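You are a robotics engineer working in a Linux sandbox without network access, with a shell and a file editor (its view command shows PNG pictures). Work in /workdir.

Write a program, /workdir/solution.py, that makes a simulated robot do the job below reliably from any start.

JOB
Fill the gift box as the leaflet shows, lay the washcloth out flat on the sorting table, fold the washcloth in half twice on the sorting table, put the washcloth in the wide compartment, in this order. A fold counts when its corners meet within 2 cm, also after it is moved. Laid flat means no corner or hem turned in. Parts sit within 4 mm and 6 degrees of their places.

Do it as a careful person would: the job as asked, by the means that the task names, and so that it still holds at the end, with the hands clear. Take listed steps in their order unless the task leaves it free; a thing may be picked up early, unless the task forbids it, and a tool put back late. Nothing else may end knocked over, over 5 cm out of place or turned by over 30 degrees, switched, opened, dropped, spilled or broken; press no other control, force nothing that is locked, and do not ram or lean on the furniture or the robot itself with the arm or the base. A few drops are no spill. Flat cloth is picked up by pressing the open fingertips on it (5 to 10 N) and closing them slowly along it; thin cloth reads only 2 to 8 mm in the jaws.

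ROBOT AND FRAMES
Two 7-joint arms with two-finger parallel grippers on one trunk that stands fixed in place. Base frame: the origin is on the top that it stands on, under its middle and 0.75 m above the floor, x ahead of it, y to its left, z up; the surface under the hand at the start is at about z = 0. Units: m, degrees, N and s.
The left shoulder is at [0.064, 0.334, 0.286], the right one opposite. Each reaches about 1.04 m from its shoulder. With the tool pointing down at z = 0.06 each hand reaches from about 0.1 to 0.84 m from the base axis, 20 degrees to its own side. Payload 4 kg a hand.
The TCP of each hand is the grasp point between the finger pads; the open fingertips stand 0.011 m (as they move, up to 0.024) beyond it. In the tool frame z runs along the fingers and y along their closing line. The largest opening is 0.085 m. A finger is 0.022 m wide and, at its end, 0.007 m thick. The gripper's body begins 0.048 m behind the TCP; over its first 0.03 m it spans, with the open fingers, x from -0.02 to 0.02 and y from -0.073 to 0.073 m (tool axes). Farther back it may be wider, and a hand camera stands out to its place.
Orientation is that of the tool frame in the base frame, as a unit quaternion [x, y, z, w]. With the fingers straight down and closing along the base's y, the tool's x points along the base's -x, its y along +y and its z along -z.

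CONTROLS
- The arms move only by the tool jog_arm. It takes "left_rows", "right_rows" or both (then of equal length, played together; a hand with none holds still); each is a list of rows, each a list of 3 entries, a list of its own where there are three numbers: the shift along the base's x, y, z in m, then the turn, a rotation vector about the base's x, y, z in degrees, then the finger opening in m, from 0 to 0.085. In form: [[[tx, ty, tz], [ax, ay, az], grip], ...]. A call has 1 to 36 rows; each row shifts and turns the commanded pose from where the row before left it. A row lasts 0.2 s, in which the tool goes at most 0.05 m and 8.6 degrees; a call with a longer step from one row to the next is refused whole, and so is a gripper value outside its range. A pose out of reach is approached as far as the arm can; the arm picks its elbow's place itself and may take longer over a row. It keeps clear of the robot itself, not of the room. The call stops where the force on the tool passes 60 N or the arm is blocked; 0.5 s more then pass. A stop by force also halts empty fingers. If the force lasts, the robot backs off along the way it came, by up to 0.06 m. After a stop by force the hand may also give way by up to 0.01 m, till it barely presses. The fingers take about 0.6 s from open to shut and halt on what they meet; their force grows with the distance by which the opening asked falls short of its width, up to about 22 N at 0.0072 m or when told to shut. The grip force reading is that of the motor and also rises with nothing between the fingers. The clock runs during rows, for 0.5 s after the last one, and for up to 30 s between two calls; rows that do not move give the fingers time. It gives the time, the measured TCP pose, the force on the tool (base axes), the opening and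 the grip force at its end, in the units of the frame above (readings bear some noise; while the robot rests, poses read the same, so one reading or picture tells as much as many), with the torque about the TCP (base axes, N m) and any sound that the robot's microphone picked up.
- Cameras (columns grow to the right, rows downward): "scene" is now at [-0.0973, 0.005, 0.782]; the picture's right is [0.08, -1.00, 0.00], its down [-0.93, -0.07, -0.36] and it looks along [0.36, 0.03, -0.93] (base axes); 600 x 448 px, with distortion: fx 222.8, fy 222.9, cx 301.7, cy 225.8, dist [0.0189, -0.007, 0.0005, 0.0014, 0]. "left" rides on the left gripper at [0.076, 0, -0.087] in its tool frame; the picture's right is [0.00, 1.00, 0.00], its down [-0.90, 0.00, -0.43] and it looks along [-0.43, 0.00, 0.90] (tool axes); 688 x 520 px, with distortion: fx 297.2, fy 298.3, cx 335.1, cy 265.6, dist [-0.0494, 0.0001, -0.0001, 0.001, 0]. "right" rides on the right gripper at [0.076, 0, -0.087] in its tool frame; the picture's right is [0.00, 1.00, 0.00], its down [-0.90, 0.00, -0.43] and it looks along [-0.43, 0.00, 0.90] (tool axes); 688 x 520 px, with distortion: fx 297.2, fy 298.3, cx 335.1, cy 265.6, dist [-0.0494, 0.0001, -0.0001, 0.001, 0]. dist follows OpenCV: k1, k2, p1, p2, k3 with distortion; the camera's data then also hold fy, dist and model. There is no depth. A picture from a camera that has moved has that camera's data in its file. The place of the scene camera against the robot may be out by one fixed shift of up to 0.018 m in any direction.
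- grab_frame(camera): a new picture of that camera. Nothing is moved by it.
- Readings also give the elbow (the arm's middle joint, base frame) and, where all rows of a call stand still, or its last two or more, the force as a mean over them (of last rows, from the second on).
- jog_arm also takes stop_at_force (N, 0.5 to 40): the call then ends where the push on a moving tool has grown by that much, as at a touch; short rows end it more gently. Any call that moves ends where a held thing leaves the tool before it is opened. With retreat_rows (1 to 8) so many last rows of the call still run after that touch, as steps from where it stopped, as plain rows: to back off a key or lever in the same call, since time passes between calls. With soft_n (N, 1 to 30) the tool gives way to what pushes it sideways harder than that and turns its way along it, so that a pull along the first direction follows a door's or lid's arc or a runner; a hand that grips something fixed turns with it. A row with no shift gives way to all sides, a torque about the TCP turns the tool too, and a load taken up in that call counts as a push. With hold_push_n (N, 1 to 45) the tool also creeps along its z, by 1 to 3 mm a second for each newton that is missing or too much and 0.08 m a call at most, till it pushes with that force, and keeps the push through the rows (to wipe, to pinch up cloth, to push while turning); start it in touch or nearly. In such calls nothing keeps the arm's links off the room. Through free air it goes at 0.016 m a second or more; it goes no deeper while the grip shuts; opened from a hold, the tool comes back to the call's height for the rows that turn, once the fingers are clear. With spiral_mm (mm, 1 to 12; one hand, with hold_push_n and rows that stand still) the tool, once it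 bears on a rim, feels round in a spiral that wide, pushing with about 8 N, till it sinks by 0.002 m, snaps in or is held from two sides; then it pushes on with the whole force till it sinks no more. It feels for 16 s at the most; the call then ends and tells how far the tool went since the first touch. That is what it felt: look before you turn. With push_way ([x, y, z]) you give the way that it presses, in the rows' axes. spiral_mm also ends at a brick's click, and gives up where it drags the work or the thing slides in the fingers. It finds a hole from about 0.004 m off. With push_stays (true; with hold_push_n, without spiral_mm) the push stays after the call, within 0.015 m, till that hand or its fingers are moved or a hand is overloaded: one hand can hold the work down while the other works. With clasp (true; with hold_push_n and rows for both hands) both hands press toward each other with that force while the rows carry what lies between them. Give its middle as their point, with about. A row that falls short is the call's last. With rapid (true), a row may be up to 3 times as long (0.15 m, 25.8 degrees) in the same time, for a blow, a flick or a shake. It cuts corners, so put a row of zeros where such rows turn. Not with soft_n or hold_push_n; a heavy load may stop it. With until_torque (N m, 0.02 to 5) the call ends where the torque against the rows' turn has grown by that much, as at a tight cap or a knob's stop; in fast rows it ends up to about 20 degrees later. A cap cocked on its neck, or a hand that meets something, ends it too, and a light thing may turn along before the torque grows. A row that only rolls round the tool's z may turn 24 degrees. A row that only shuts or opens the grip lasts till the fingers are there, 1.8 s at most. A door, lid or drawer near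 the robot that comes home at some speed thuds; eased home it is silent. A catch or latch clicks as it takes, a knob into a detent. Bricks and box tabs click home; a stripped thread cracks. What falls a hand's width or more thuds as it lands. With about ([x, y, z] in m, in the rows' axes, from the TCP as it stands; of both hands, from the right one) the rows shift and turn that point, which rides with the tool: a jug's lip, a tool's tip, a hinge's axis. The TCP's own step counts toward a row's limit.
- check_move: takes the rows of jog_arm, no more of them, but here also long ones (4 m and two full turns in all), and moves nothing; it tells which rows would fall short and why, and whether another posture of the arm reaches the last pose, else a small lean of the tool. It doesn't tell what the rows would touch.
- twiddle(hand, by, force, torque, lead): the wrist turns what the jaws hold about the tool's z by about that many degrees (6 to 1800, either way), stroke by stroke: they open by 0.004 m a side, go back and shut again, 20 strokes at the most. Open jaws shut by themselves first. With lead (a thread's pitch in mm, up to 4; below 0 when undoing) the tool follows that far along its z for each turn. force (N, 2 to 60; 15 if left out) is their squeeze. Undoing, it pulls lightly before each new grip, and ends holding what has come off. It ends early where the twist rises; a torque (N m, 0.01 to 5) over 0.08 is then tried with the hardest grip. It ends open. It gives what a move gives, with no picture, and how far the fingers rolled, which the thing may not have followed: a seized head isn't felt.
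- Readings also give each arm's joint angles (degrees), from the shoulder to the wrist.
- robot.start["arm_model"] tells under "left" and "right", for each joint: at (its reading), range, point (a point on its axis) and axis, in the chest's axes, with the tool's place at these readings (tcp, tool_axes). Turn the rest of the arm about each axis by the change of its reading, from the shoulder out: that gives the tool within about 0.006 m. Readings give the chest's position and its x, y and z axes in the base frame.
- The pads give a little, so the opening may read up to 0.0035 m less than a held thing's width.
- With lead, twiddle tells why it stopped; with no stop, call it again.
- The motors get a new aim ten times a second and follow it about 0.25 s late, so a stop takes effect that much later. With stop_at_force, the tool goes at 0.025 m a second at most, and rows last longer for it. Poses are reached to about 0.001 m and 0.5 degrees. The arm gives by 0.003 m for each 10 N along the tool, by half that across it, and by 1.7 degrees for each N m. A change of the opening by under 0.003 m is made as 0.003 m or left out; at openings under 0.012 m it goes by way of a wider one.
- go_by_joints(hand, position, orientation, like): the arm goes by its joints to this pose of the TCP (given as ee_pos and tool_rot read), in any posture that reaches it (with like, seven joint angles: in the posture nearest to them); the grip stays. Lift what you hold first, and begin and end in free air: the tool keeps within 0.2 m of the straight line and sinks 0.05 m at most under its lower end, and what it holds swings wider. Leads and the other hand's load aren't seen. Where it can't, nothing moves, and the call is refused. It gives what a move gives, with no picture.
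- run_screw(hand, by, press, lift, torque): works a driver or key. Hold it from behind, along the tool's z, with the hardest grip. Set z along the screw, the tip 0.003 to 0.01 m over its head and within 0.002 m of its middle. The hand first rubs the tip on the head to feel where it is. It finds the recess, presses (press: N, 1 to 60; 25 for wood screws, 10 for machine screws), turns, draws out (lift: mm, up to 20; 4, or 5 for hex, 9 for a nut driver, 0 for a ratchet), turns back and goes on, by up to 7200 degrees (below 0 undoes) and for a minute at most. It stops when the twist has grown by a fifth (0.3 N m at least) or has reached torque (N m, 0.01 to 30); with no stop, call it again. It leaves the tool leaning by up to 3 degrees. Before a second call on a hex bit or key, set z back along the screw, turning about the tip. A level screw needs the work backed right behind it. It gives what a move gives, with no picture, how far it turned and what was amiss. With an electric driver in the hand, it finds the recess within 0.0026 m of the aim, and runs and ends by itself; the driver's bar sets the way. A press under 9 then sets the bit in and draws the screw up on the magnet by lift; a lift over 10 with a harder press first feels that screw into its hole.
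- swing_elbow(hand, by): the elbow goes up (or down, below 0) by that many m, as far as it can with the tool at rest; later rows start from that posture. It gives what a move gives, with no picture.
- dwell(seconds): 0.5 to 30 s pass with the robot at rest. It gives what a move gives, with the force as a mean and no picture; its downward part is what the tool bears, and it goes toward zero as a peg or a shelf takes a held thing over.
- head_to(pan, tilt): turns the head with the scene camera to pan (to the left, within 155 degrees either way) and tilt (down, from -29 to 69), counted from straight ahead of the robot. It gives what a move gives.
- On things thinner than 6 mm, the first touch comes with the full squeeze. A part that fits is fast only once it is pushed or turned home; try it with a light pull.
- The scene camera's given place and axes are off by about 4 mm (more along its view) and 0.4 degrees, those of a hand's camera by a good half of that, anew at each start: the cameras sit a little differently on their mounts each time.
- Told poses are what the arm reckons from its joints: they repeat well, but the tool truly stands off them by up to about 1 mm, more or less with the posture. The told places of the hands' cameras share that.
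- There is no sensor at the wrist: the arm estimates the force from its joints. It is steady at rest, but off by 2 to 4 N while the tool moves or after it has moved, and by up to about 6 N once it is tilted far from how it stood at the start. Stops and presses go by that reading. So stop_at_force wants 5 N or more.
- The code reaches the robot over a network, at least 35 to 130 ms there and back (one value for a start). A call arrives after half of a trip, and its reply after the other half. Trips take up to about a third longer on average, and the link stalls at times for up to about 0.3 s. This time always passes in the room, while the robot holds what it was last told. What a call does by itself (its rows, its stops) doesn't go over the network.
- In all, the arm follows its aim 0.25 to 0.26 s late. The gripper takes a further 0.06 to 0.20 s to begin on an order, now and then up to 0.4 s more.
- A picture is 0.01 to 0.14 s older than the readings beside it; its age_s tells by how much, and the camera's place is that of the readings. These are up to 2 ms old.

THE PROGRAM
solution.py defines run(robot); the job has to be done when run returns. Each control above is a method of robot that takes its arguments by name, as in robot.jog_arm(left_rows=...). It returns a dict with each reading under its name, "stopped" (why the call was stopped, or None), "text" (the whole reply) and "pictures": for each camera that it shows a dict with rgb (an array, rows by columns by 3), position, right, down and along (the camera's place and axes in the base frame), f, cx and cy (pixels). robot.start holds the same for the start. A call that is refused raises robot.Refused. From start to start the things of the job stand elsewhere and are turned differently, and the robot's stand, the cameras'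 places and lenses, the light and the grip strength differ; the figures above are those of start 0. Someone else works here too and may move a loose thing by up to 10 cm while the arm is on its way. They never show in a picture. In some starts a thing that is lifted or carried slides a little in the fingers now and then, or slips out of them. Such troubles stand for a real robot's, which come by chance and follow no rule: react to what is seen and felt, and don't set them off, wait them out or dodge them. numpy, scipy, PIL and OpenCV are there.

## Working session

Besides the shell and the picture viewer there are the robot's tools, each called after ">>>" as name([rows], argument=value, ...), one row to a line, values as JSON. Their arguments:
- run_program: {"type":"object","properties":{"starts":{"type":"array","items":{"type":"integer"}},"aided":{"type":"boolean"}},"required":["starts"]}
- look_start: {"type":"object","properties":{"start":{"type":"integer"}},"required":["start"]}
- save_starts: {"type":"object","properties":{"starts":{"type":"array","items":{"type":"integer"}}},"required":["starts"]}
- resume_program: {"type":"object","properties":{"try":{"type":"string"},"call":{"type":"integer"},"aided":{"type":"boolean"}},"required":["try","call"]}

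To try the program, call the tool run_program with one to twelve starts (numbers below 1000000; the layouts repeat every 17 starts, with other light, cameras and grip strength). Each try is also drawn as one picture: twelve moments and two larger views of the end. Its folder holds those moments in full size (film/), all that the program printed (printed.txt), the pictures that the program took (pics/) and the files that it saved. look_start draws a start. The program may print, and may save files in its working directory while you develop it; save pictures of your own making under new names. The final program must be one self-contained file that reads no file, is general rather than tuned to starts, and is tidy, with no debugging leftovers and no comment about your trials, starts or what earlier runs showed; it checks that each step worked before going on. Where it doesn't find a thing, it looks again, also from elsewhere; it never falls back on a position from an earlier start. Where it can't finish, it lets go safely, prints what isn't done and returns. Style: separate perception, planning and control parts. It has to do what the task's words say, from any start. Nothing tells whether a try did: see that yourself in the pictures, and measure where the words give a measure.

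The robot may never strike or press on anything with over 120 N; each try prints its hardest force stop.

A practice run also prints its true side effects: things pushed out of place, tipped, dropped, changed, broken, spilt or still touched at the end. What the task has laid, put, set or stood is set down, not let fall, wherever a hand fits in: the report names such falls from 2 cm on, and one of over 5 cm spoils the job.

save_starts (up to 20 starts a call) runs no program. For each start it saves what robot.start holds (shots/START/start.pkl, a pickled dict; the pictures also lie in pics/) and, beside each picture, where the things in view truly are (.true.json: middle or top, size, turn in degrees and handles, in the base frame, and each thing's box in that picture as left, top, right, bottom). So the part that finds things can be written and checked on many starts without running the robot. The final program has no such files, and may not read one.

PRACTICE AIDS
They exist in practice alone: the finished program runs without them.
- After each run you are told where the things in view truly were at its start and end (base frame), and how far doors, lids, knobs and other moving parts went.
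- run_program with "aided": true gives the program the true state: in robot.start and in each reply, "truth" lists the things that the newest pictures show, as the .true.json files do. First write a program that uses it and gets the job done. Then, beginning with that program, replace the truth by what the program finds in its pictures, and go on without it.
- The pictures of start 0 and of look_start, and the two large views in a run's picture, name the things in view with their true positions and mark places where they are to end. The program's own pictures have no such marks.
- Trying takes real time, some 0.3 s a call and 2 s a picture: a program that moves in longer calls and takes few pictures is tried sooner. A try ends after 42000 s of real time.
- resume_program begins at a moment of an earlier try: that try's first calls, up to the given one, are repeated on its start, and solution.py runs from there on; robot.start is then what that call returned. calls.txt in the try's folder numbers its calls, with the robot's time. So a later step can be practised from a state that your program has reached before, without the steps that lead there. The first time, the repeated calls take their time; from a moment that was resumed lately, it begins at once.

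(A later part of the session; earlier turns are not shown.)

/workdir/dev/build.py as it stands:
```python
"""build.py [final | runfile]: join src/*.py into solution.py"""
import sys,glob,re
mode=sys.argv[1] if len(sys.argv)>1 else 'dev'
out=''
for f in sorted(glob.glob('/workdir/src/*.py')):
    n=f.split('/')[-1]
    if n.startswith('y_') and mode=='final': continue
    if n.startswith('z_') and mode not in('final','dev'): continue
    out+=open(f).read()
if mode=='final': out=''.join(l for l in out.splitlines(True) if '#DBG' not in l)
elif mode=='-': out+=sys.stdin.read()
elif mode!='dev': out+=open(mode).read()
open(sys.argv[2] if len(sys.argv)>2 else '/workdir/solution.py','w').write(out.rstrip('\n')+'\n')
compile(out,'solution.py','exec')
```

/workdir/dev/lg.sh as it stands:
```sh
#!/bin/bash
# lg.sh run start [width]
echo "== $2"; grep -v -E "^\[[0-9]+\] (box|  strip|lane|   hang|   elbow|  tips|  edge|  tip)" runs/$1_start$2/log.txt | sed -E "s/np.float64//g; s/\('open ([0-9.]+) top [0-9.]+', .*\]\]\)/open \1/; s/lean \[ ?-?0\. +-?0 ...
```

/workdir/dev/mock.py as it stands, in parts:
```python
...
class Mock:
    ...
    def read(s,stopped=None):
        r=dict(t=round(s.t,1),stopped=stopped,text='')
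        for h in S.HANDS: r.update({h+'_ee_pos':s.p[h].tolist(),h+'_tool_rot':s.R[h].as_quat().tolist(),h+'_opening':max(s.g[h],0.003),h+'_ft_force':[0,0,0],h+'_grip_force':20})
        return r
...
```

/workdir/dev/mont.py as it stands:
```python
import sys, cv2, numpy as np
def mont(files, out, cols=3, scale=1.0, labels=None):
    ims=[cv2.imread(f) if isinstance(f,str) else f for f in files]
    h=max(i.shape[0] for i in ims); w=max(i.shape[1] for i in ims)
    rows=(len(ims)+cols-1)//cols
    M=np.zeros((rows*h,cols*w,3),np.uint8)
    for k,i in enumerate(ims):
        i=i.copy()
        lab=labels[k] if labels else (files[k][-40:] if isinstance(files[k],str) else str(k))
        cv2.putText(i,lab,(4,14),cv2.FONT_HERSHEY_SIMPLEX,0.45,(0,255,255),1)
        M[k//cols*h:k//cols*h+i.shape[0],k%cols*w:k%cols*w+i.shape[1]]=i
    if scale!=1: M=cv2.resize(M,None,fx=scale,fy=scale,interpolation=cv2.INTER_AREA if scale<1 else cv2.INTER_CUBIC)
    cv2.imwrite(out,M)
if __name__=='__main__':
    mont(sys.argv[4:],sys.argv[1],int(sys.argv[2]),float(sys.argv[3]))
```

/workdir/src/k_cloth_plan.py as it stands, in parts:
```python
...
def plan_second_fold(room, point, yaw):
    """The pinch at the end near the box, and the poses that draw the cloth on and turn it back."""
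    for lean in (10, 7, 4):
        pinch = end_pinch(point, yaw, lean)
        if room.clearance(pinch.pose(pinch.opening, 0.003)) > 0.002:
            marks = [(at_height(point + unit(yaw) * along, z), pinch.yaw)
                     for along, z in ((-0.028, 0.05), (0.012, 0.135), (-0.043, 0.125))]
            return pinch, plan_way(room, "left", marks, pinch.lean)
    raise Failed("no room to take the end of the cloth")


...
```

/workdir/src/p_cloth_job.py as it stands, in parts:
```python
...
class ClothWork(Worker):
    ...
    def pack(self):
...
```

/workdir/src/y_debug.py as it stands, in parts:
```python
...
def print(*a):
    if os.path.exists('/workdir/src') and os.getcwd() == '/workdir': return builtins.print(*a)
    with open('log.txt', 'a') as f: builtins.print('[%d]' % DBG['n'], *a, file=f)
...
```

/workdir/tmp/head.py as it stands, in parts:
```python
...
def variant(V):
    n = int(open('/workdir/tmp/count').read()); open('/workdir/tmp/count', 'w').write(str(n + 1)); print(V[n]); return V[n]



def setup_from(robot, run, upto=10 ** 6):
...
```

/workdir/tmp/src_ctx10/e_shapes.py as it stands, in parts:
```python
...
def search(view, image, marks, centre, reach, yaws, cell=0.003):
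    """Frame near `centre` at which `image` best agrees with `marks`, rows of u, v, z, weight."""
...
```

```bash
cd /workdir; sed -i 's/for lean in (10, 7, 4):/for lean in (10, 7, 4, 0):/' src/k_cloth_plan.py; sed -n 1,107p src/e_shapes.py; sed -n 92,127p src/f_parts.py; sed -n 72,82p src/d_view.py
```

```text
# ======================================================================================
# Perception: things of known shape
# ======================================================================================

def search(view, image, marks, centre, reach, yaws, cell=0.003):
    """Frame near `centre` at which `image` best agrees with `marks`, rows of u, v, z, weight."""
    rim = math.ceil(np.linalg.norm(marks[:, :2], axis=1).max() / cell) + 1
    count = 2 * round(reach / cell) + 1
    bounds = np.array([-(count // 2 + rim), count // 2 + rim + 0.5]) * cell
    grid = Grid(Frame(at_height(centre, 0), 0), bounds, bounds, cell)
    levels = {z: view.sample(image, grid.points(z)) for z in set(marks[:, 2])}
    best = (-np.inf, None)
    for yaw in yaws:
        offsets = (marks[:, :2] @ Frame(None, yaw).axes[:2, :2] / cell).round().astype(int) + rim
        score = sum(weight * levels[z][row:row + count, column:column + count]
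                    for (column, row), (z, weight) in zip(offsets, marks[:, 2:].astype(float)))
        if score.max() > best[0]:
            row, column = np.unravel_index(score.argmax(), score.shape)
            best = score.max(), Frame(grid.to_base([column + rim, row + rim]), float(yaw))
    return best[1]


class Edges:
    """Straight borders of a thing in its own frame, cut into short pieces."""

    def __init__(self, borders, piece=0.016):
        """`borders` holds start, end and the side on which the picture's values are higher."""
        points, inward = [], []
        for start, end, side in borders:
            count = max(1, round(math.dist(start, end) / piece))
            points += list(np.linspace(start, end, count * 9).reshape(count, 9, 3))
            inward += [side] * count
        self.points, self.inward = np.array(points), np.array(inward, float)

    def marks(self, gap):
        """Marks for `search`: on the thing and beside it, `gap` from each piece."""
        return np.concatenate([
            np.column_stack([(self.points[:, 4] + sign * gap * self.inward).round(3),
                             np.full(len(self.points), sign)]) for sign in (1, -1)])

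    def sight(self, view, image, frame, reach, contrast):
        """Which pieces show within `reach` metres of their places, their pixels and normals."""
        points = frame.to_base(self.points)
        pixels = view.project(points)
        along = pixels[:, -1] - pixels[:, 0]
        normal = along[:, ::-1] * [1, -1] / (np.linalg.norm(along, axis=1)[:, None] + 1e-9)
        inward = view.project(points[:, 4] + 0.001 * self.inward @ frame.axes) - pixels[:, 4]
        normal *= np.sign((normal * inward).sum(1))[:, None]
        most = max(2.0, reach * view.matrix[0, 0] / math.dist(points.mean((0, 1)), view.position))
        steps = np.arange(-most - 1.5, most + 1.6, 0.25)
        across = pixels[:, :, None] + steps[:, None] * normal[:, None, None]
        profiles = view.at_pixels(image, across).mean(1)
        rise = profiles[:, 8:] - profiles[:, :-8]
        peak = rise[:, 2:-2].argmax(1) + 2
        left, top, right = (rise[np.arange(len(rise)), peak + k] for k in (-2, 0, 2))
        shift = steps[peak + 4] + 0.25 * (right - left) / np.maximum(2 * top - left - right, 1e-9)
        in_view = view.at_pixels(view.past_fingers, across).min((1, 2)) > 0.99
        seen = in_view & (top > contrast) & (top >= np.maximum(left, right))
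        return seen, in_view, pixels[:, 4] + shift[:, None] * normal, normal


@dataclass
class Fit:
    """A fitted frame, the error of the camera's mount, and how well the borders agree."""
    frame: Frame
    mount: np.ndarray
    agreement: float
    pieces: int


MOUNT_SPREAD = np.array([0.002, 0.002, 0.005, 0.004, 0.004, 0.004])
LEVEL_PLAY, NO_PLAY = (0.02, 0.02, 0, 5, 0, 0), (0,) * 6


def fit_edges(sights, frame, reaches, contrast, play=LEVEL_PLAY, mount_free=False):
    """Move `frame` till the borders meet those in the pictures; `sights` are (view, image, edges).

    `play` tells how far the frame may be off, in the order of Frame.moved.
    """
    spread = np.r_[play, MOUNT_SPREAD * mount_free]
    free = np.flatnonzero(spread)
    state = np.zeros(len(free))

    def unpack(state):
        values = np.zeros(len(spread))
        values[free] = state * spread[free]
        return frame.moved(values[:3], *values[3:6]), values[6:]

    def misses(state, found):
        placed, mount = unpack(state)
        return np.concatenate([
            ((view.remounted(mount).project(placed.to_base(edges.points[seen, 4]))
              - pixels[seen]) * normal[seen]).sum(1)
            for (view, _, edges), (seen, _, pixels, normal) in zip(sights, found)])

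    for reach in reaches:
        placed, mount = unpack(state)
        found = [edges.sight(view.remounted(mount), image, placed, reach, contrast)
                 for view, image, edges in sights]
        slack = 0.5 + 100 * reach
        state = least_squares(lambda state: np.r_[misses(state, found) / slack, 0.5 * state], state,
                              loss="cauchy").x
    agreeing = int((abs(misses(state, found)) < 1.2).sum())
    DBG["misses"] = misses(state, found); DBG["found"] = found #DBG
    return Fit(*unpack(state), agreeing / max(1, sum(row[1].sum() for row in found)), agreeing)


def lid_shows(view, colour, lid):
    coloured = colour_mask(view.hsv, colour) & view.past_fingers
    return view.sample(coloured, lid.to_base(0.012 * ROUND)).mean() > 0.9


def strip_borders(length, seen_from):
    """Top and ends of the strip's face on its +v (1) or -v (-1) side."""
    u, v = length / 2, seen_from * STRIP_THICKNESS / 2
    return Edges([((0.004 - u, v, 0), (u - 0.004, v, 0), -UP)]
                 + [((side * u, v, -0.036), (side * u, v, -0.002), -side * unit(0))
                    for side in (-1, 1)], piece=0.008)


def fit_strip(views, length, strip, share=0.7, play=LEVEL_PLAY):
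    """The frame on top of the strip near `strip`, if so much of its silhouette shows; or None."""
    sights = [(view, view.brown - 0.2 * view.log_rgb[..., 1],
               strip_borders(length, np.sign(strip.to_local(view.position)[1]))) for view in views]
    fit = fit_edges(sights, strip, (0.005, 0.002, 0.001), 0.015, play)
    DBG["strip_fit"] = fit #DBG
    return fit.frame if fit.pieces > share * sum(len(edges.points) for *_, edges in sights) else None


def spot_strip(view, length, centre, reach, box):
    """A strip that stands in a holder, by its brown face against the board; None if not there."""
    u, heights = length / 2, (0.022, 0.032, 0.042)
    marks = np.array([(x, 0, z, 1) for x in np.linspace(0.004 - u, u - 0.004, 12) for z in heights]
                     + [(x, 0, 0.058, -1.5) for x in np.linspace(-u, u, 12)]
                     + [(side * (u + 0.006), 0, z, -3) for side in (-1, 1) for z in heights])
    brown = view.brown.copy()
    outline = box.to_base(list(itertools.product(*zip([*-BOX_HALF, 0], [*BOX_HALF, BOX_RIM]))))
    cv2.fillConvexPoly(brown, cv2.convexHull(view.project(outline).astype(np.int32)), 0.1)
    frame = search(view, brown, marks, centre, reach, range(-90, 90, 3), 0.002)
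    frame.origin[2] = HOLDER_FLOOR + STRIP_HEIGHT
    return fit_strip([view], length, frame, 0.5)


        return cv2.cvtColor(neutral.astype(np.float32), cv2.COLOR_RGB2HSV)

    @cached_property
    def brown(self):
        """Red against green, which tells card from wood; dulled where a jar's colour shows."""
        red = cv2.GaussianBlur(self.log_rgb @ np.float32([1, -1, 0]), (0, 0), 0.7)
        red -= math.log(self.cast[0] / self.cast[1])
        gaudy = (self.hsv[..., 1] > 0.68) | (abs(wrap(self.hsv[..., 0] - 40)) > 35) | (red > 0.45)
        return np.where(gaudy, 0.12, np.maximum(red, 0.08))

    @staticmethod
```

```bash
cd /workdir; grep -n -E "another try|truth|rough|fine" runs/045_start103/log.txt | sed 's/np.float64//g' | cut -c1-330 | head -30; grep -h "another try" runs/04[0-5]*/log.txt | sed -E 's/^\[[0-9]+\] //; s/(pink|green|blue|orange|yellow|purple) //' | sort | uniq -c
```

```text
4:[9]   rough [-19.3, 100.9, 0.0] y1.4 t0/0.0@45 16
5:[10]   fine None 16
6:[11]   rough [-2.5, 1.8, 0.0] y0.5 t0/0.0@45 28
7:[12]   fine [-0.5, 1.4, 0.0] y0.5 t0/0.0@45 27
19:[17]   rough [1.6, -1.2, 0.0] y0.6 t0/0.0@45 17
20:[18]   fine [0.6, 0.1, 0.0] y0.5 t0/0.0@45 20
32:[23]   rough [-0.2, 0.3, 0.0] y0.6 t0/0.0@45 20
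33:[24]   fine [-1.0, 0.9, 0.0] y0.7 t0/0.0@45 20
39:[26]    truth [([0.245, -0.462, 0.03], -136.0, 0, [0.01, 0.05]), ([0.486, -0.512, 0.026], -76.0, 0, [0.006, 0.046])]
40:[27]   rough None 7
41:[28]   rough None 6
42:[29]   rough None 6
43:[30]   rough [-15.5, 8.2, -2.0] y0.6 t0/0.0@45 11
44:[31]   fine None 12
46:[32]    truth [([0.245, -0.462, 0.03], -136.0, 0, [0.01, 0.05]), ([0.486, -0.512, 0.026], -76.0, 0, [0.006, 0.046])]
94:[60]    truth [([0.417, -0.585, 0.04], -107.0, 0, [0.006, 0.073])]
      1 The jar needs another try: the orange jar is not in sight
      1 The long strip needs another try: it does not go in
      1 The long strip needs another try: the long strip is not in sight
      1 The short strip needs another try: stopped in row 4 (right hand): the held thing left the tool; the commanded pose is now the measured one
      1 The short strip needs another try: stopped in row 6 (right hand): the held thing left the tool; the commanded pose is now the measured one
```

```bash
cd /workdir; cat > tmp/r5.py <<'EOF'

def run(robot):
    run = variant(eval(open('/workdir/tmp/jobs').read()))
    arms, room, w = setup_from(robot, run)
    try:
        w.pack()
    except Exception:
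        import traceback; print('CRASH', traceback.format_exc())
    print('end', arms.reading['t'])
EOF
echo 0 > tmp/count; echo '["065_start127"]' > tmp/jobs; cat tmp/head.py tmp/r5.py | python3 dev/build.py -
```

```text
(no output)
```

>>> resume_program(try="065_start127", call=80, aided=true)

```text
start 127: the program ran to its end; ended at 1304 s after 617 calls; force stops 0; side effects: none; picture: runs/083_start127/film.png
truly, at the start (base frame, m): long strip middle [0.566, -0.481, 0.028], turned -45.0 degrees; short strip middle [0.495, -0.552, 0.028], turned -45.0 degrees; short strip middle [0.53, -0.516, 0.028], turned -45.0 degrees; pink jar middle [0.453, -0.598, 0.04], turned -7.0 degrees; yellow jar middle [0.453, -0.704, 0.04], turned -57.0 degrees; green jar middle [0.4, -0.544, 0.04], turned -32.0 degrees; purple jar middle [0.346, -0.598, 0.04], turned -107.0 degrees; orange jar middle [0.506, -0.651, 0.04], turned 18.0 degrees; blue jar middle [0.4, -0.651, 0.04], turned -82.0 degrees; washcloth middle [0.035, -0.143, 0.021], its own corners [[0.072, -0.173, 0.003], [0.021, -0.069, 0.006], [-0.032, -0.168, 0.031], [0.06, -0.244, 0.003]], 29% lying open; sorting table top [0.362, -0.189, 0.0], turned -45.0 degrees; wide compartment top [0.365, -0.381, 0.01], turned -45.0 degrees; gift leaflet middle [0.406, -0.056, 0.133], turned -34.0 degrees; gift box middle [0.327, -0.419, 0.031], turned -45.0 degrees; gift board middle [0.407, -0.499, 0.01], turned -45.0 degrees
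truly, at the end (base frame, m): long strip middle [0.566, -0.481, 0.028], turned -45.0 degrees; short strip middle [0.495, -0.552, 0.028], turned -45.0 degrees; short strip middle [0.53, -0.516, 0.028], turned -45.0 degrees; pink jar middle [0.453, -0.598, 0.04], turned -7.0 degrees; yellow jar middle [0.453, -0.704, 0.04], turned -57.0 degrees; green jar middle [0.4, -0.544, 0.04], turned -32.0 degrees; purple jar middle [0.346, -0.598, 0.04], turned -107.0 degrees; orange jar middle [0.506, -0.651, 0.04], turned 18.0 degrees; blue jar middle [0.4, -0.651, 0.04], turned -82.0 degrees; washcloth middle [0.203, -0.169, 0.006], its own corners [[0.066, -0.13, 0.015], [0.059, -0.134, 0.007], [0.267, -0.301, 0.003], [0.263, -0.296, 0.024]], 52% lying open; sorting table top [0.362, -0.189, 0.0], turned -45.0 degrees; wide compartment top [0.365, -0.381, 0.01], turned -45.0 degrees; gift leaflet middle [0.424, -0.036, 0.133], turned -38.0 degrees; left drawer of the table middle [0.027, -0.1, -0.095], slid to 0.0 (shut 0.0, open 0.31); gift box middle [0.327, -0.419, 0.031], turned -45.0 degrees; gift board middle [0.407, -0.499, 0.01], turned -45.0 degrees
truly, parts that move: left drawer of the table slides from 0 (shut) to 310 (open) mm: 0 at the start, 0 to 0 on the way, 0 at the end
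```

```bash
cd /workdir; dev/lg.sh 083 127 230
```

```text
== 127
[0] 065_start127
[1] survey t 162.5 area 1.02 flat True open 1.00
[2] pinched left z 0.0047 op 0.0023 gf 43.9 c0:27mm
[3] pinched right z 0.0049 op 0.0036 gf 43.6 c3:26mm
[4] lower left [0.018, -0.001, 0.004] c1:1mm
[5] lower right [0.02, 0.002, 0.004] c2:1mm
[6] lower left [-0.001, 0.0, -0.0] c1:0mm
[7] lower right [0.001, -0.0, 0.0] c2:1mm
[7] land {'left': ([0.125, -0.018, 0.02], [0.0, 0.0]), 'right': ([0.357, -0.009, 0.02], [-7.0, -7.0])}
[8] FOLD rect [0.2778 0.1352] area 0.0356 gap3d 0.020 xy 0.010 top 0.022 W [1, -2, 17] E [-10, -2, 20]
[9] pinched left z 0.0059 op 0.0088 gf 38.1 lean [-3. 3. 0.] c3:63mm
[10] Folding starts over: the corner to fold onto is not in sight
[11] survey t 215.0 area 0.31 flat False open 0.30
[12] pinched left z 0.0135 op 0.0013 gf 1.7 c3:30mm
[12] pinched left z 0.0110 op 0.0029 gf 44.2 lean [ 6. -0. 0.] c3:30mm
[13] trail length 0.297 held c3:40mm end c1:0mm flaw 0.3
[14] pinched left z 0.0045 op 0.0036 gf 44.3 c1:26mm
[15] trail length 0.340 held c1:1mm end c3:2mm flaw 0.3
[16] pinched right z 0.0046 op 0.0047 gf 9.5 c3:82mm
[18] Flattening starts over: no corner of the cloth is in sight
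[18] unwind right [97.1, -16.7, 157.4, 93.2, 7.0, 71.3, 14.0]
[18] -> [-61.3, 16.2, 2.3, 92.5, -0.8, 71.3, 18.9]
[19] survey t 306.2 area 0.50 flat False open 0.49
[20] pinched left z 0.0050 op 0.0036 gf 17.2 c1:25mm
[21] trail length 0.351 held c1:4mm end c3:2mm flaw 0.4
[22] pinched right z 0.0045 op 0.0047 gf 13.0 c3:82mm
[24] apex [0.232, 0.097, 0.004] len 0.229 ang 93 flaw 0.3 c2:2mm
[25] pinched right z 0.0044 op 0.0023 gf 44.0 c2:25mm
[25] felt 0.2441 {'left': -41.0, 'right': 139.0} True
[25] felt 0.2381 {'left': 139.0, 'right': 139.0} True
[26] survey t 395.5 area 1.01 flat True open 1.00
[27] pinched left z 0.0048 op 0.0031 gf 44.2 c1:27mm
[28] pinched right z 0.0050 op 0.0023 gf 44.0 c2:24mm
[29] lower left [-0.017, 0.03, 0.004] c0:1mm
[30] lower right [-0.015, 0.015, 0.004] c3:2mm
[31] lower left [-0.001, -0.0, 0.0] c0:1mm
[32] lower right [0.001, -0.001, -0.0] c3:2mm
[32] land {'left': ([0.091, 0.012, 0.02], [-5.0, 1.0]), 'right': ([0.324, 0.004, 0.02], [-7.0, -7.0])}
[33] FOLD rect [0.2792 0.1371] area 0.0360 gap3d 0.022 xy 0.019 top 0.022 W [-6, 12, 21] E [15, 12, 9]
[34] pinched left z 0.0058 op 0.0075 gf 14.1 lean [-7. 7. 0.] c3:60mm
[35] Folding starts over: the corner to fold onto is not in sight
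[36] survey t 446.0 area 0.29 flat False open 0.29
[37] pinched left z 0.0137 op 0.0029 gf 43.4 c0:39mm
[38] trail length 0.296 held c0:43mm end c2:1mm flaw 0.5
[39] pinched left z 0.0080 op 0.0 gf 35.3 c2:26mm
[39] pinched left z 0.0057 op 0.0036 gf 11.1 lean [-6. -2. 0.] c2:26mm
[40] trail length 0.348 held c2:3mm end c0:7mm flaw 0.4
[41] pinched right z 0.0061 op 0.0073 gf 13.8 c0:57mm
[43] apex [0.269, 0.06, 0.004] len 0.221 ang 94 flaw 0.3 c1:1mm
[44] pinched right z 0.0045 op 0.0029 gf 43.4 lean [ 5. -9. 0.] c3:14mm
[44] felt 0.2467 {'left': -41.0, 'right': 139.0} False
[45] survey t 551.9 area 1.02 flat True open 1.00
[46] pinched left z 0.0048 op 0.0023 gf 44.3 c2:27mm
[47] pinched right z 0.0042 op 0.0039 gf 4.6 c1:24mm
[48] lower left [-0.014, 0.009, 0.004] c3:1mm
[49] lower right [-0.012, -0.001, 0.004] c0:1mm
[50] lower left [-0.001, 0.0, -0.0] c3:1mm
[51] lower right [0.001, -0.0, 0.0] c0:1mm
[51] land {'left': ([0.094, -0.009, 0.02], [0.0, 0.0]), 'right': ([0.326, -0.012, 0.02], [-3.0, -10.0])}
[52] FOLD rect [0.2802 0.1362] area 0.0362 gap3d 0.023 xy 0.021 top 0.021 W [-10, 14, 16] E [-19, -8, 13]
[53] pinched left z 0.0059 op 0.0073 gf 24.9 lean [-7. 7. 0.] c1:63mm
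[54] Folding starts over: the corner to fold onto is not in sight
[55] survey t 601.3 area 0.30 flat False open 0.30
[56] pinched left z 0.0137 op 0.006 gf 7.2 c3:38mm
[57] trail length 0.310 held c3:13mm end c1:1mm flaw 0.3
[58] pinched left z 0.0047 op 0.0047 gf 8.3 c1:25mm
[59] trail length 0.292 held c1:2mm end c3:22mm flaw 1.3
[60] pinched left z 0.0047 op 0.0047 gf 12.7 c3:5mm
[61] trail length 0.305 held c3:22mm end c1:24mm flaw 0.3
[62] pinched right z 0.0050 op 0.0047 gf 11.1 lean [-8. -6. 0.] c1:60mm
[64] apex [0.2, 0.092, 0.004] len 0.210 ang 92 flaw 0.3 c0:1mm
[65] pinched right z 0.0047 op 0.0021 gf 43.7 c0:25mm
[65] Flattening starts over: the cloth slipped out of the fingers
[65] jog left t 712.2 [0.142, 0.028, 0.095] goal [0.141, 0.028, 0.063] yaw -21/-21 F [ 0.2 -0.5 1.2] op 0.0044 stopped in row 9 (right hand): the held thing left the tool
[65] unwind right [81.2, -20.2, 134.5, 93.5, 14.8, 72.6, 5.6]
[65] -> [-61.9, 16.3, 1.2, 92.2, -0.2, 71.5, 18.1]
[66] survey t 731.5 area 0.35 flat False open 0.35
[67] pinched left z 0.0049 op 0.0031 gf 43.4 c1:24mm
[68] trail length 0.335 held c1:3mm end c3:1mm flaw 0.5
[69] pinched right z 0.0048 op 0.0065 gf 5.8 c3:65mm
[71] apex [0.25, 0.103, 0.004] len 0.244 ang 92 flaw 0.3 c0:1mm
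[72] pinched right z 0.0048 op 0.0023 gf 43.9 c0:26mm
[72] felt 0.2512 {'left': -41.0, 'right': 139.00000000000003} False
[72] Flattening starts over: the cloth slipped out of the fingers
[73] survey t 804.6 area 0.98 flat False open 0.96
[74] pinched left z 0.0043 op 0.0029 gf 43.6 c1:25mm
[75] pinched right z 0.0048 op 0.0029 gf 13.2 c0:25mm
[76] survey t 839.4 area 1.02 flat True open 1.00
[77] pinched left z 0.0045 op 0.0023 gf 43.5 c1:23mm
[78] pinched right z 0.0050 op 0.0029 gf 43.7 c0:24mm
[79] lower left [-0.007, 0.01, 0.004] c2:1mm
[80] lower right [-0.004, 0.008, 0.004] c3:2mm
[81] lower left [-0.0, -0.0, -0.0] c2:1mm
[82] lower right [0.0, -0.001, -0.0] c3:2mm
[82] land {'left': ([0.101, -0.008, 0.02], [0.0, 0.0]), 'right': ([0.333, -0.004, 0.02], [-7.0, -7.0])}
[83] FOLD rect [0.2794 0.1377] area 0.0362 gap3d 0.019 xy 0.018 top 0.020 W [-9, 8, 11] E [-14, -12, 9]
[84] pinched left z 0.0057 op 0.0088 gf 7.7 lean [-7. 7. 0.] c3:63mm
[85] Folding starts over: the corner to fold onto is not in sight
[86] survey t 887.9 area 0.39 flat False open 0.38
[87] pinched left z 0.0138 op 0.0039 gf 6.9 c2:37mm
[88] trail length 0.321 held c2:9mm end c0:7mm flaw 2.7
[89] pinched left z 0.0079 op 0.0039 gf 19.5 c0:24mm
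[90] trail length 0.317 held c0:2mm end c2:4mm flaw 0.3
[91] pinched right z 0.0117 op 0.0068 gf 14.8 c1:62mm
[93] Flattening starts over: no corner of the cloth is in sight
[93] unwind right [80.9, -20.4, 133.8, 93.5, 15.4, 72.7, 5.0]
[93] -> [-61.2, 16.2, 2.3, 92.4, -0.6, 71.4, 18.7]
[94] survey t 980.1 area 0.43 flat False open 0.43
[95] pinched left z 0.0075 op 0.0029 gf 43.7 c0:26mm
[96] trail length 0.337 held c0:13mm end c2:3mm flaw 0.2
[97] pinched right z 0.0074 op 0.0065 gf 9.9 c2:52mm
[99] apex [0.221, 0.047, 0.004] len 0.180 ang 91 flaw 0.2 c3:1mm
[100] pinched right z 0.0057 op 0.0044 gf 8.4 lean [ 11. -11. 0.] c3:26mm
[100] felt 0.2285 {'left': -41.0, 'right': 139.0} True
[100] felt 0.2259 {'left': 139.0, 'right': 139.0} True
[101] survey t 1070.8 area 1.03 flat True open 1.00
[102] pinched left z 0.0054 op 0.0031 gf 4.8 c0:27mm
[103] pinched right z 0.0044 op 0.0047 gf 5.1 c3:25mm
[104] lower left [0.015, -0.009, 0.004] c1:1mm
[105] lower right [0.015, -0.001, 0.004] c2:2mm
[106] lower left [-0.001, 0.001, -0.0] c1:1mm
[107] lower right [0.001, -0.0, 0.0] c2:1mm
[107] land {'left': ([0.121, -0.025, 0.02], [0.0, 0.0]), 'right': ([0.353, -0.013, 0.02], [-7.0, -7.0])}
[108] FOLD rect [0.2766 0.1354] area 0.0353 gap3d 0.024 xy 0.013 top 0.023 W [-3, 7, 14] E [-13, -2, 23]
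[109] pinched left z 0.0049 op 0.0075 gf 13.6 lean [-5. 5. 0.] c3:61mm
[110] Folding starts over: the corner to fold onto is not in sight
[111] survey t 1121.3 area 0.31 flat False open 0.31
[112] pinched left z 0.0135 op 0.0068 gf 14.2 c1:25mm
[113] trail length 0.213 held c0:31mm end c2:129mm flaw 0.3
[114] pinched left z 0.0074 op 0.0052 gf 8.1 c3:110mm
[115] trail length 0.206 held c2:96mm end c0:7mm flaw 2.0
[116] pinched left z 0.0073 op 0.0039 gf 4.2 c1:19mm
[117] trail length 0.323 held c0:9mm end c2:15mm flaw 0.9
[118] pinched right z 0.0056 op 0.0044 gf 44.3 lean [-5. -2. 0.] c2:58mm
[120] apex [0.236, 0.09, 0.004] len 0.226 ang 91 flaw 0.2 c3:1mm
[121] pinched right z 0.0046 op 0.0047 gf 7.7 c3:25mm
[121] felt 0.2302 {'left': -41.0, 'right': 138.99999999999997} True
[121] felt 0.2338 {'left': 139.0, 'right': 138.99999999999997} True
[122] survey t 1265.4 area 1.03 flat True open 1.00
[123] pinched left z 0.0052 op 0.0021 gf 44.2 c0:27mm
[124] pinched right z 0.0045 op 0.0036 gf 43.8 c3:25mm
[125] lower left [0.035, -0.012, 0.004] c1:2mm
[126] lower right [0.034, 0.004, 0.004] c2:1mm
[127] lower left [-0.001, 0.001, 0.0] c1:1mm
[128] lower right [0.0, -0.001, -0.0] c2:1mm
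[128] land {'left': ([0.139, -0.029, 0.02], [0.0, 0.0]), 'right': ([0.371, -0.01, 0.02], [-10.0, -3.0])}
[129] FOLD rect [0.2759 0.1339] area 0.0351 gap3d 0.022 xy 0.009 top 0.024 W [3, 8, 15] E [-7, 1, 24]
[129] Folding starts over: no room to take the end of the cloth
[129] CRASH Traceback (most recent call last):
 File "solution.py", line 2405, in run
 w.pack()
 ~~~~~~^^
 File "solution.py", line 2279, in pack
 raise Failed("the washcloth is not folded and packed")
<run_path>.Failed: the washcloth is not folded and packed

[129] end 1303.9
```

```bash
cd /workdir; python3 dev/mont.py tmp/m.png 3 0.62 runs/083_start127/o0{10,35,54,85}.jpg runs/083_start127/o110.jpg runs/083_start127/o108.jpg
```

```text
(no output)
```

View /workdir/tmp/m.png

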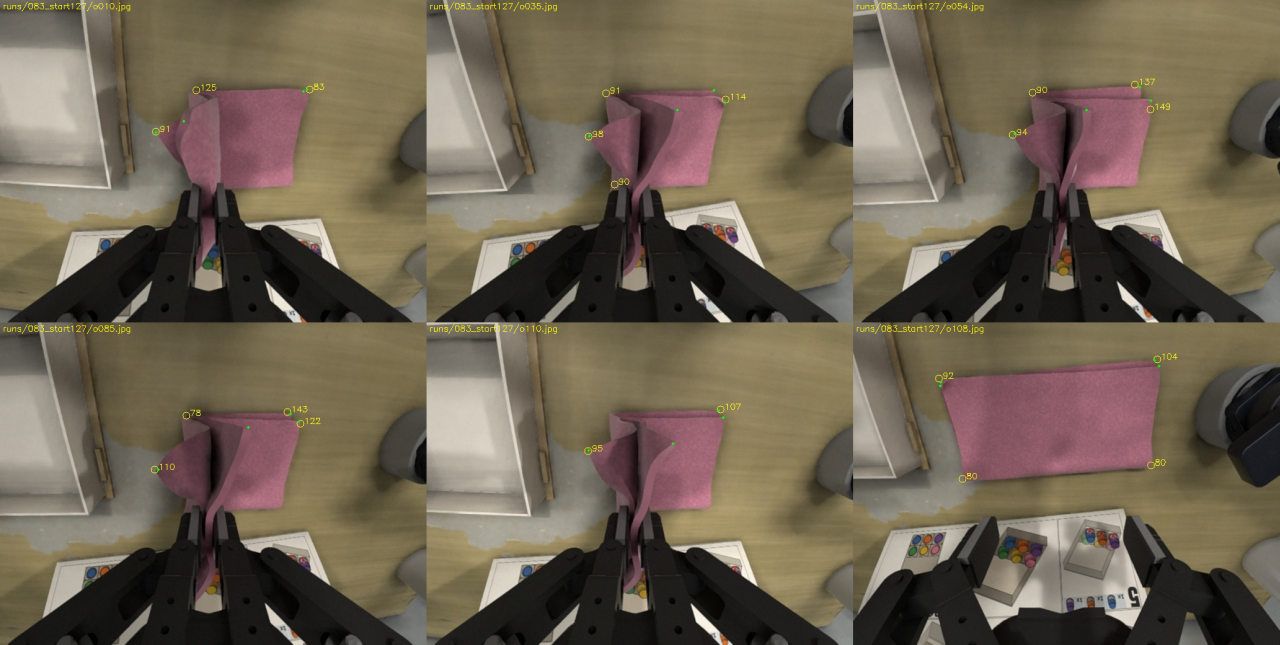

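```bash
cd /workdir; sed -n 1,72p src/d_view.py; cat dev/data.py | head -30
```

```text
# ======================================================================================
# Perception: cameras and colours
# ======================================================================================

class View:
    """A picture with its camera."""

    def __init__(self, picture, cast=np.ones(3)):
        self.rgb, self.cast = np.asarray(picture["rgb"]), cast
        self.position = np.array(picture["position"], float)
        axes = np.array([picture[key] for key in ("right", "down", "along")], float)
        self.axes = Rotation.from_matrix(axes).as_matrix()
        self.matrix = np.array([[picture["f"], 0, picture["cx"]],
                                [0, picture.get("fy", picture["f"]), picture["cy"]], [0, 0, 1]])
        self.dist = np.array(picture.get("dist", np.zeros(5)), float)

    def remounted(self, error):
        """This view with its camera shifted (m) and turned (rad) in its own axes."""
        view = copy.copy(self)
        view.position = self.position + error[:3] @ self.axes
        view.axes = Rotation.from_rotvec(error[3:]).as_matrix().T @ self.axes
        return view

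    def project(self, points):
        local = (np.asarray(points) - self.position) @ self.axes.T
        depth = np.maximum(local[..., 2], 1e-4)
        x, y = local[..., 0] / depth, local[..., 1] / depth
        k1, k2, p1, p2 = self.dist[:4]
        r2 = np.minimum(x * x + y * y, 4.0)
        k = 1 + k1 * r2 + k2 * r2 * r2
        x, y = (x * k + 2 * p1 * x * y + p2 * (r2 + 2 * x * x),
                y * k + p1 * (r2 + 2 * y * y) + 2 * p2 * x * y)
        pixels = np.stack([x, y], -1) * np.diag(self.matrix)[:2] + self.matrix[:2, 2]
        return np.clip(pixels, -1e4, 1e4)

    def rays(self, pixels):
        flat = cv2.undistortPoints(np.array(pixels, float).reshape(-1, 1, 2), self.matrix, self.dist)
        return np.column_stack([flat.reshape(-1, 2), np.ones(len(flat))]) @ self.axes

    def on_level(self, pixels, z):
        """Where the pixels' rays meet the level at height z."""
        rays = self.rays(pixels)
        return self.position + rays * (z - self.position[2]) / rays[:, 2:]

    @cached_property
    def log_rgb(self):
        return np.log(cv2.GaussianBlur(self.rgb.astype(np.float32), (0, 0), 0.7) + 4)

    @cached_property
    def magenta(self):
        """Red and blue against green: little changed by shadow or by warm or cold light."""
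        return self.log_rgb @ np.float32([1, -2, 1])

    @cached_property
    def past_fingers(self):
        """The part of a hand camera's picture that open fingers leave free."""
        rows, columns = np.indices(self.rgb.shape[:2])
        x = (columns - self.matrix[0, 2]) / self.matrix[0, 0]
        y = (rows - self.matrix[1, 2]) / self.matrix[1, 1]
        return (y < 0.11) | ((abs(x) < 0.3) & (y < 0.58))

    @cached_property
    def white(self):
        """The darkest channel, as a share of what is bright in the picture."""
        darkest = cv2.GaussianBlur(self.rgb.astype(np.float32), (0, 0), 0.6).min(2)
        return darkest / np.percentile(darkest, 95)

    @cached_property
    def hsv(self):
        """Hue (degrees), saturation and value, freed of the camera's colour cast."""
        neutral = cv2.GaussianBlur(self.rgb.astype(np.float32), (0, 0), 0.7) / (255 * self.cast)
        return cv2.cvtColor(neutral.astype(np.float32), cv2.COLOR_RGB2HSV)
import sys,subprocess,pickle,glob,os
sys.path.insert(0,'/workdir/dev'); os.chdir('/workdir')
subprocess.run('echo "" | python3 dev/build.py - tmp/lib.py',shell=True)
exec(open('/workdir/tmp/lib.py').read())
def load(run,n):
    p=pickle.load(open(f'/workdir/runs/{run}/v{n:03d}.pkl','rb')); p['rgb']=cv2.imread(f'/workdir/runs/{run}/v{n:03d}.png')[:,:,::-1].copy()
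    v=View(p); T={}
    for t in p['truth'] or []: T.setdefault(t['name'],[]).append(t)
    v.T=T; v.meta=p; return v
RUNS=['039_start%d'%s for s in (0,3,27,48,67,77)]
def show(v,pts=(),gain=1.6,col=(0,255,0)):
    im=cv2.convertScaleAbs(v.rgb[:,:,::-1].copy(),alpha=gain)
    for q in v.project(np.reshape(pts,(-1,3))): cv2.circle(im,tuple((q*16).astype(int).tolist()),12,col,-1,cv2.LINE_AA,4)
    return im
from mont import mont
def calibrated(r):
    V={n:load(r,n) for n in range(1,12)}
    g=fit_box([V[n] for n in (1,2,3,4)],spot_box(V[1],(0.38,-0.5)).frame,mount_free=True)
    l=fit_box([V[11]],g.frame,NO_PLAY,True)
    V={n:load(r,n) for n in range(1,12)}
    V={n:v.remounted(g.mount if n<9 else l.mount) for n,v in V.items()}
    cr,cl=white_of(V[2],g.frame),white_of(V[11],g.frame)
    for n,v in V.items(): v.cast=cr if n<9 else cl
    return V,g.frame
np.set_printoptions(precision=1,suppress=True,linewidth=200)
def seen(run,n):
    v=load(run,n); v.cast=v.meta['cast']; w=v.remounted(v.meta['mount']); return w
def gray(a,lo,hi): return cv2.cvtColor((np.clip((a-lo)/(hi-lo),0,1)*255).astype(np.uint8),cv2.COLOR_GRAY2BGR)
```

```bash
cd /workdir; cat > tmp/reg1.py <<'EOF'
import re,glob,numpy as np,sys
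rows=[]
for f in sorted(glob.glob('runs/065_start*/log.txt'))+sorted(glob.glob('runs/08[3-9]_start*/log.txt')):
    L=open(f).read().replace('np.float64','').split('\n'); low=[]
    new=int(f.split('/')[1][:3])>=83
    for l in L:
        m=re.search(r'lower (left|right) (\[.*?\])',l)
        if m: low.append(np.array(eval(m.group(2)))*1e3)
        if 'survey' in l: low=[]
        m=re.search(r'FOLD rect \[0.2.* W (\[.*?\]) E (\[.*?\])',l)
        if m and len(low)>=2:
            W,E=np.array(eval(m.group(1))),np.array(eval(m.group(2)))
            if E[0]>5: E=-E
            tw,te=(7,-3) if new else (2,-2)
            rows.append([(low[0][0]+low[1][0])/2,low[0][1]-low[1][1],(low[0][1]+low[1][1])/2,W[0],E[0],W[1]-tw,E[1]-te]); print(f[5:17],np.round(rows[-1]).astype(int))
R=np.array(rows)
for k,n in zip(range(3,7),('Wa','Ea','Wb','Eb')):
    for cols in ((0,),(1,),(0,2)):
        A=np.c_[np.ones(len(R)),R[:,cols]]; c=np.linalg.lstsq(A,R[:,k],rcond=None)[0]
        print(n,cols,np.round(c,2),'sd %.1f -> %.1f'%(R[:,k].std(),(R[:,k]-A@c).std()),end=' | ')
    print()
EOF
python3 tmp/reg1.py
```

```text
065_start121 [  9   2   1  -5 -14   1  -5]
065_start122 [ 14  -3  10  -5 -13  -5   3]
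065_start123 [ -8   6   9  -7 -15   6  -6]
065_start124 [  4  -3  -4 -11 -11  -4 -12]
065_start125 [ -3  -1  12  -7 -17   3  -6]
065_start126 [ 20  -9   4  -2 -13  -8  -5]
065_start127 [ 15  -8   1  -3 -13  -2  -1]
065_start128 [  2  10   1  -5 -14   5  -5]
065_start129 [  6   0   8  -7 -15  -2 -10]
065_start130 [ 22  -8   6  -1 -11  -7  -1]
083_start127 [ 19  -3   0   1 -10  -9   1]
083_start127 [-16  15  22  -6 -15   5  -9]
083_start127 [-13  10   4 -10 -19   7  -5]
083_start127 [ -6   2   9  -9 -14   1  -9]
083_start127 [ 15  -8  -5  -3 -13   0   1]
083_start127 [ 34 -16  -4   3  -7   1   4]
Wa (0,) [-6.44  0.23] sd 3.7 -> 2.1 | Wa (1,) [-5.07 -0.3 ] sd 3.7 -> 2.9 | Wa (0, 2) [-7.54  0.28  0.16] sd 3.7 -> 1.9 | 
Ea (0,) [-14.55   0.16] sd 2.7 -> 1.6 | Ea (1,) [-13.59  -0.24] sd 2.7 -> 1.9 | Ea (0, 2) [-14.52   0.16  -0.  ] sd 2.7 -> 1.6 | 
Wb (0,) [ 1.31 -0.25] sd 4.9 -> 3.5 | Wb (1,) [-0.15  0.4 ] sd 4.9 -> 3.7 | Wb (0, 2) [ 2.52 -0.31 -0.18] sd 4.9 -> 3.4 | 
Eb (0,) [-5.77  0.24] sd 4.6 -> 3.3 | Eb (1,) [-4.35 -0.33] sd 4.6 -> 3.8 | Eb (0, 2) [-6.25  0.26  0.07] sd 4.6 -> 3.3 | 
```

```bash
cd /workdir; cat > tmp/reg2.py <<'EOF'
import re,glob,numpy as np,sys
rows=[]
for f in sorted(glob.glob('runs/065_start*/log.txt'))+sorted(glob.glob('runs/08[3-9]_start*/log.txt')):
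    L=open(f).read().replace('np.float64','').split('\n'); low=[]; yaw=7.0
    for l in L:
        m=re.search(r'strip (\[.*?\])',l)
        if m: st=np.array(eval(m.group(1)))[:2]
        m=re.search(r'spread \[.*?\] (\S+)',l)
        if m: yaw=float(m.group(1))
        m=re.search(r"flat True \('.*?', (.*)\)",l)
        if m: C=np.array(eval(m.group(1)))[:,:2]; low=[]
        m=re.search(r'lower (left|right) (\[.*?\])',l)
        if m and low is not None:
            low.append(np.array(eval(m.group(2)))[:2]*1e3)
            if len(low)==2:
                c,s=np.cos(np.radians(yaw)),np.sin(np.radians(yaw)); R=np.array([[c,s],[-s,c]])
                Q=(C-st)@R.T*1e3; sw,nw,ne,se=[Q[np.argmax(Q@d)] for d in ((-1,-1),(-1,1),(1,1),(1,-1))]
                lo=np.array(low)@R.T; low=None
                rows.append([lo[:,0].mean(),lo[0,1]-lo[1,1],(sw[0]+se[0])/2,(nw[0]+ne[0])/2,sw[1]-se[1],nw[1]-ne[1],(sw[1]+se[1])/2]); print(f[5:17],np.round(rows[-1]).astype(int))
R=np.array(rows)
for k in (0,1):
  for cols in ((2,),(3,),(2,3),(2,3,5)):
    A=np.c_[np.ones(len(R)),R[:,cols]]; c=np.linalg.lstsq(A,R[:,k],rcond=None)[0]
    print(k,cols,np.round(c,2),'sd %.1f -> %.1f'%(R[:,k].std(),(R[:,k]-A@c).std()))
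EOF
python3 tmp/reg2.py
```

```text
065_start121 [  9   2  44  43   1  -1 -91]
065_start122 [  14   -3    1    3    5    3 -125]
065_start123 [  -9    6    0    2   16    2 -127]
065_start124 [  3  -3 -16  22  41  15 -73]
065_start125 [ -2  -1 -17  12  23  24 -77]
065_start126 [ -23   23    0   16   10    8 -118]
065_start126 [  21   -8   22   21   -1    0 -115]
065_start127 [ 15  -8 -20  21  41  39 -87]
065_start128 [  2  10  26  37  11  15 -94]
065_start129 [-15  16  33  32  -2  -2 -95]
065_start129 [  6   0   9  31  14  10 -91]
065_start130 [  22   -8   29   26   -3    0 -101]
065_start131 [-16  18  50  43  -3  -4 -94]
065_start131 [ -8  10  47  38  -8  -2 -97]
065_start131 [-13  14  32  39   4   3 -99]
065_start132 [  -9   11   22   20    7    2 -103]
065_start132 [-21  10 -36  18  46  47 -88]
065_start132 [-27  22  -6  13   9   5 -97]
083_start127 [ 19  -3 -32  -3  29  32 -70]
083_start127 [-14  15 -15 -11   1   3 -97]
083_start127 [-13  10  -7  -5   3   4 -98]
083_start127 [ -5   2 -12  -3   1   2 -89]
083_start127 [ 15  -8  -6 -15  -6  -4 -96]
083_start127 [ 34 -16  -7 -15  -4  -1 -96]
0 (2,) [-0.4  -0.04] sd 16.1 -> 16.0
0 (3,) [ 2.51 -0.2 ] sd 16.1 -> 15.7
0 (2, 3) [ 3.81  0.13 -0.32] sd 16.1 -> 15.5
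0 (2, 3, 5) [ 2.52  0.79 -0.95  0.89] sd 16.1 -> 14.8
1 (2,) [3.97 0.1 ] sd 10.4 -> 10.1
1 (3,) [1.67 0.18] sd 10.4 -> 9.9
1 (2, 3) [1.83 0.02 0.16] sd 10.4 -> 9.8
1 (2, 3, 5) [ 2.45 -0.3   0.46 -0.43] sd 10.4 -> 9.6
```

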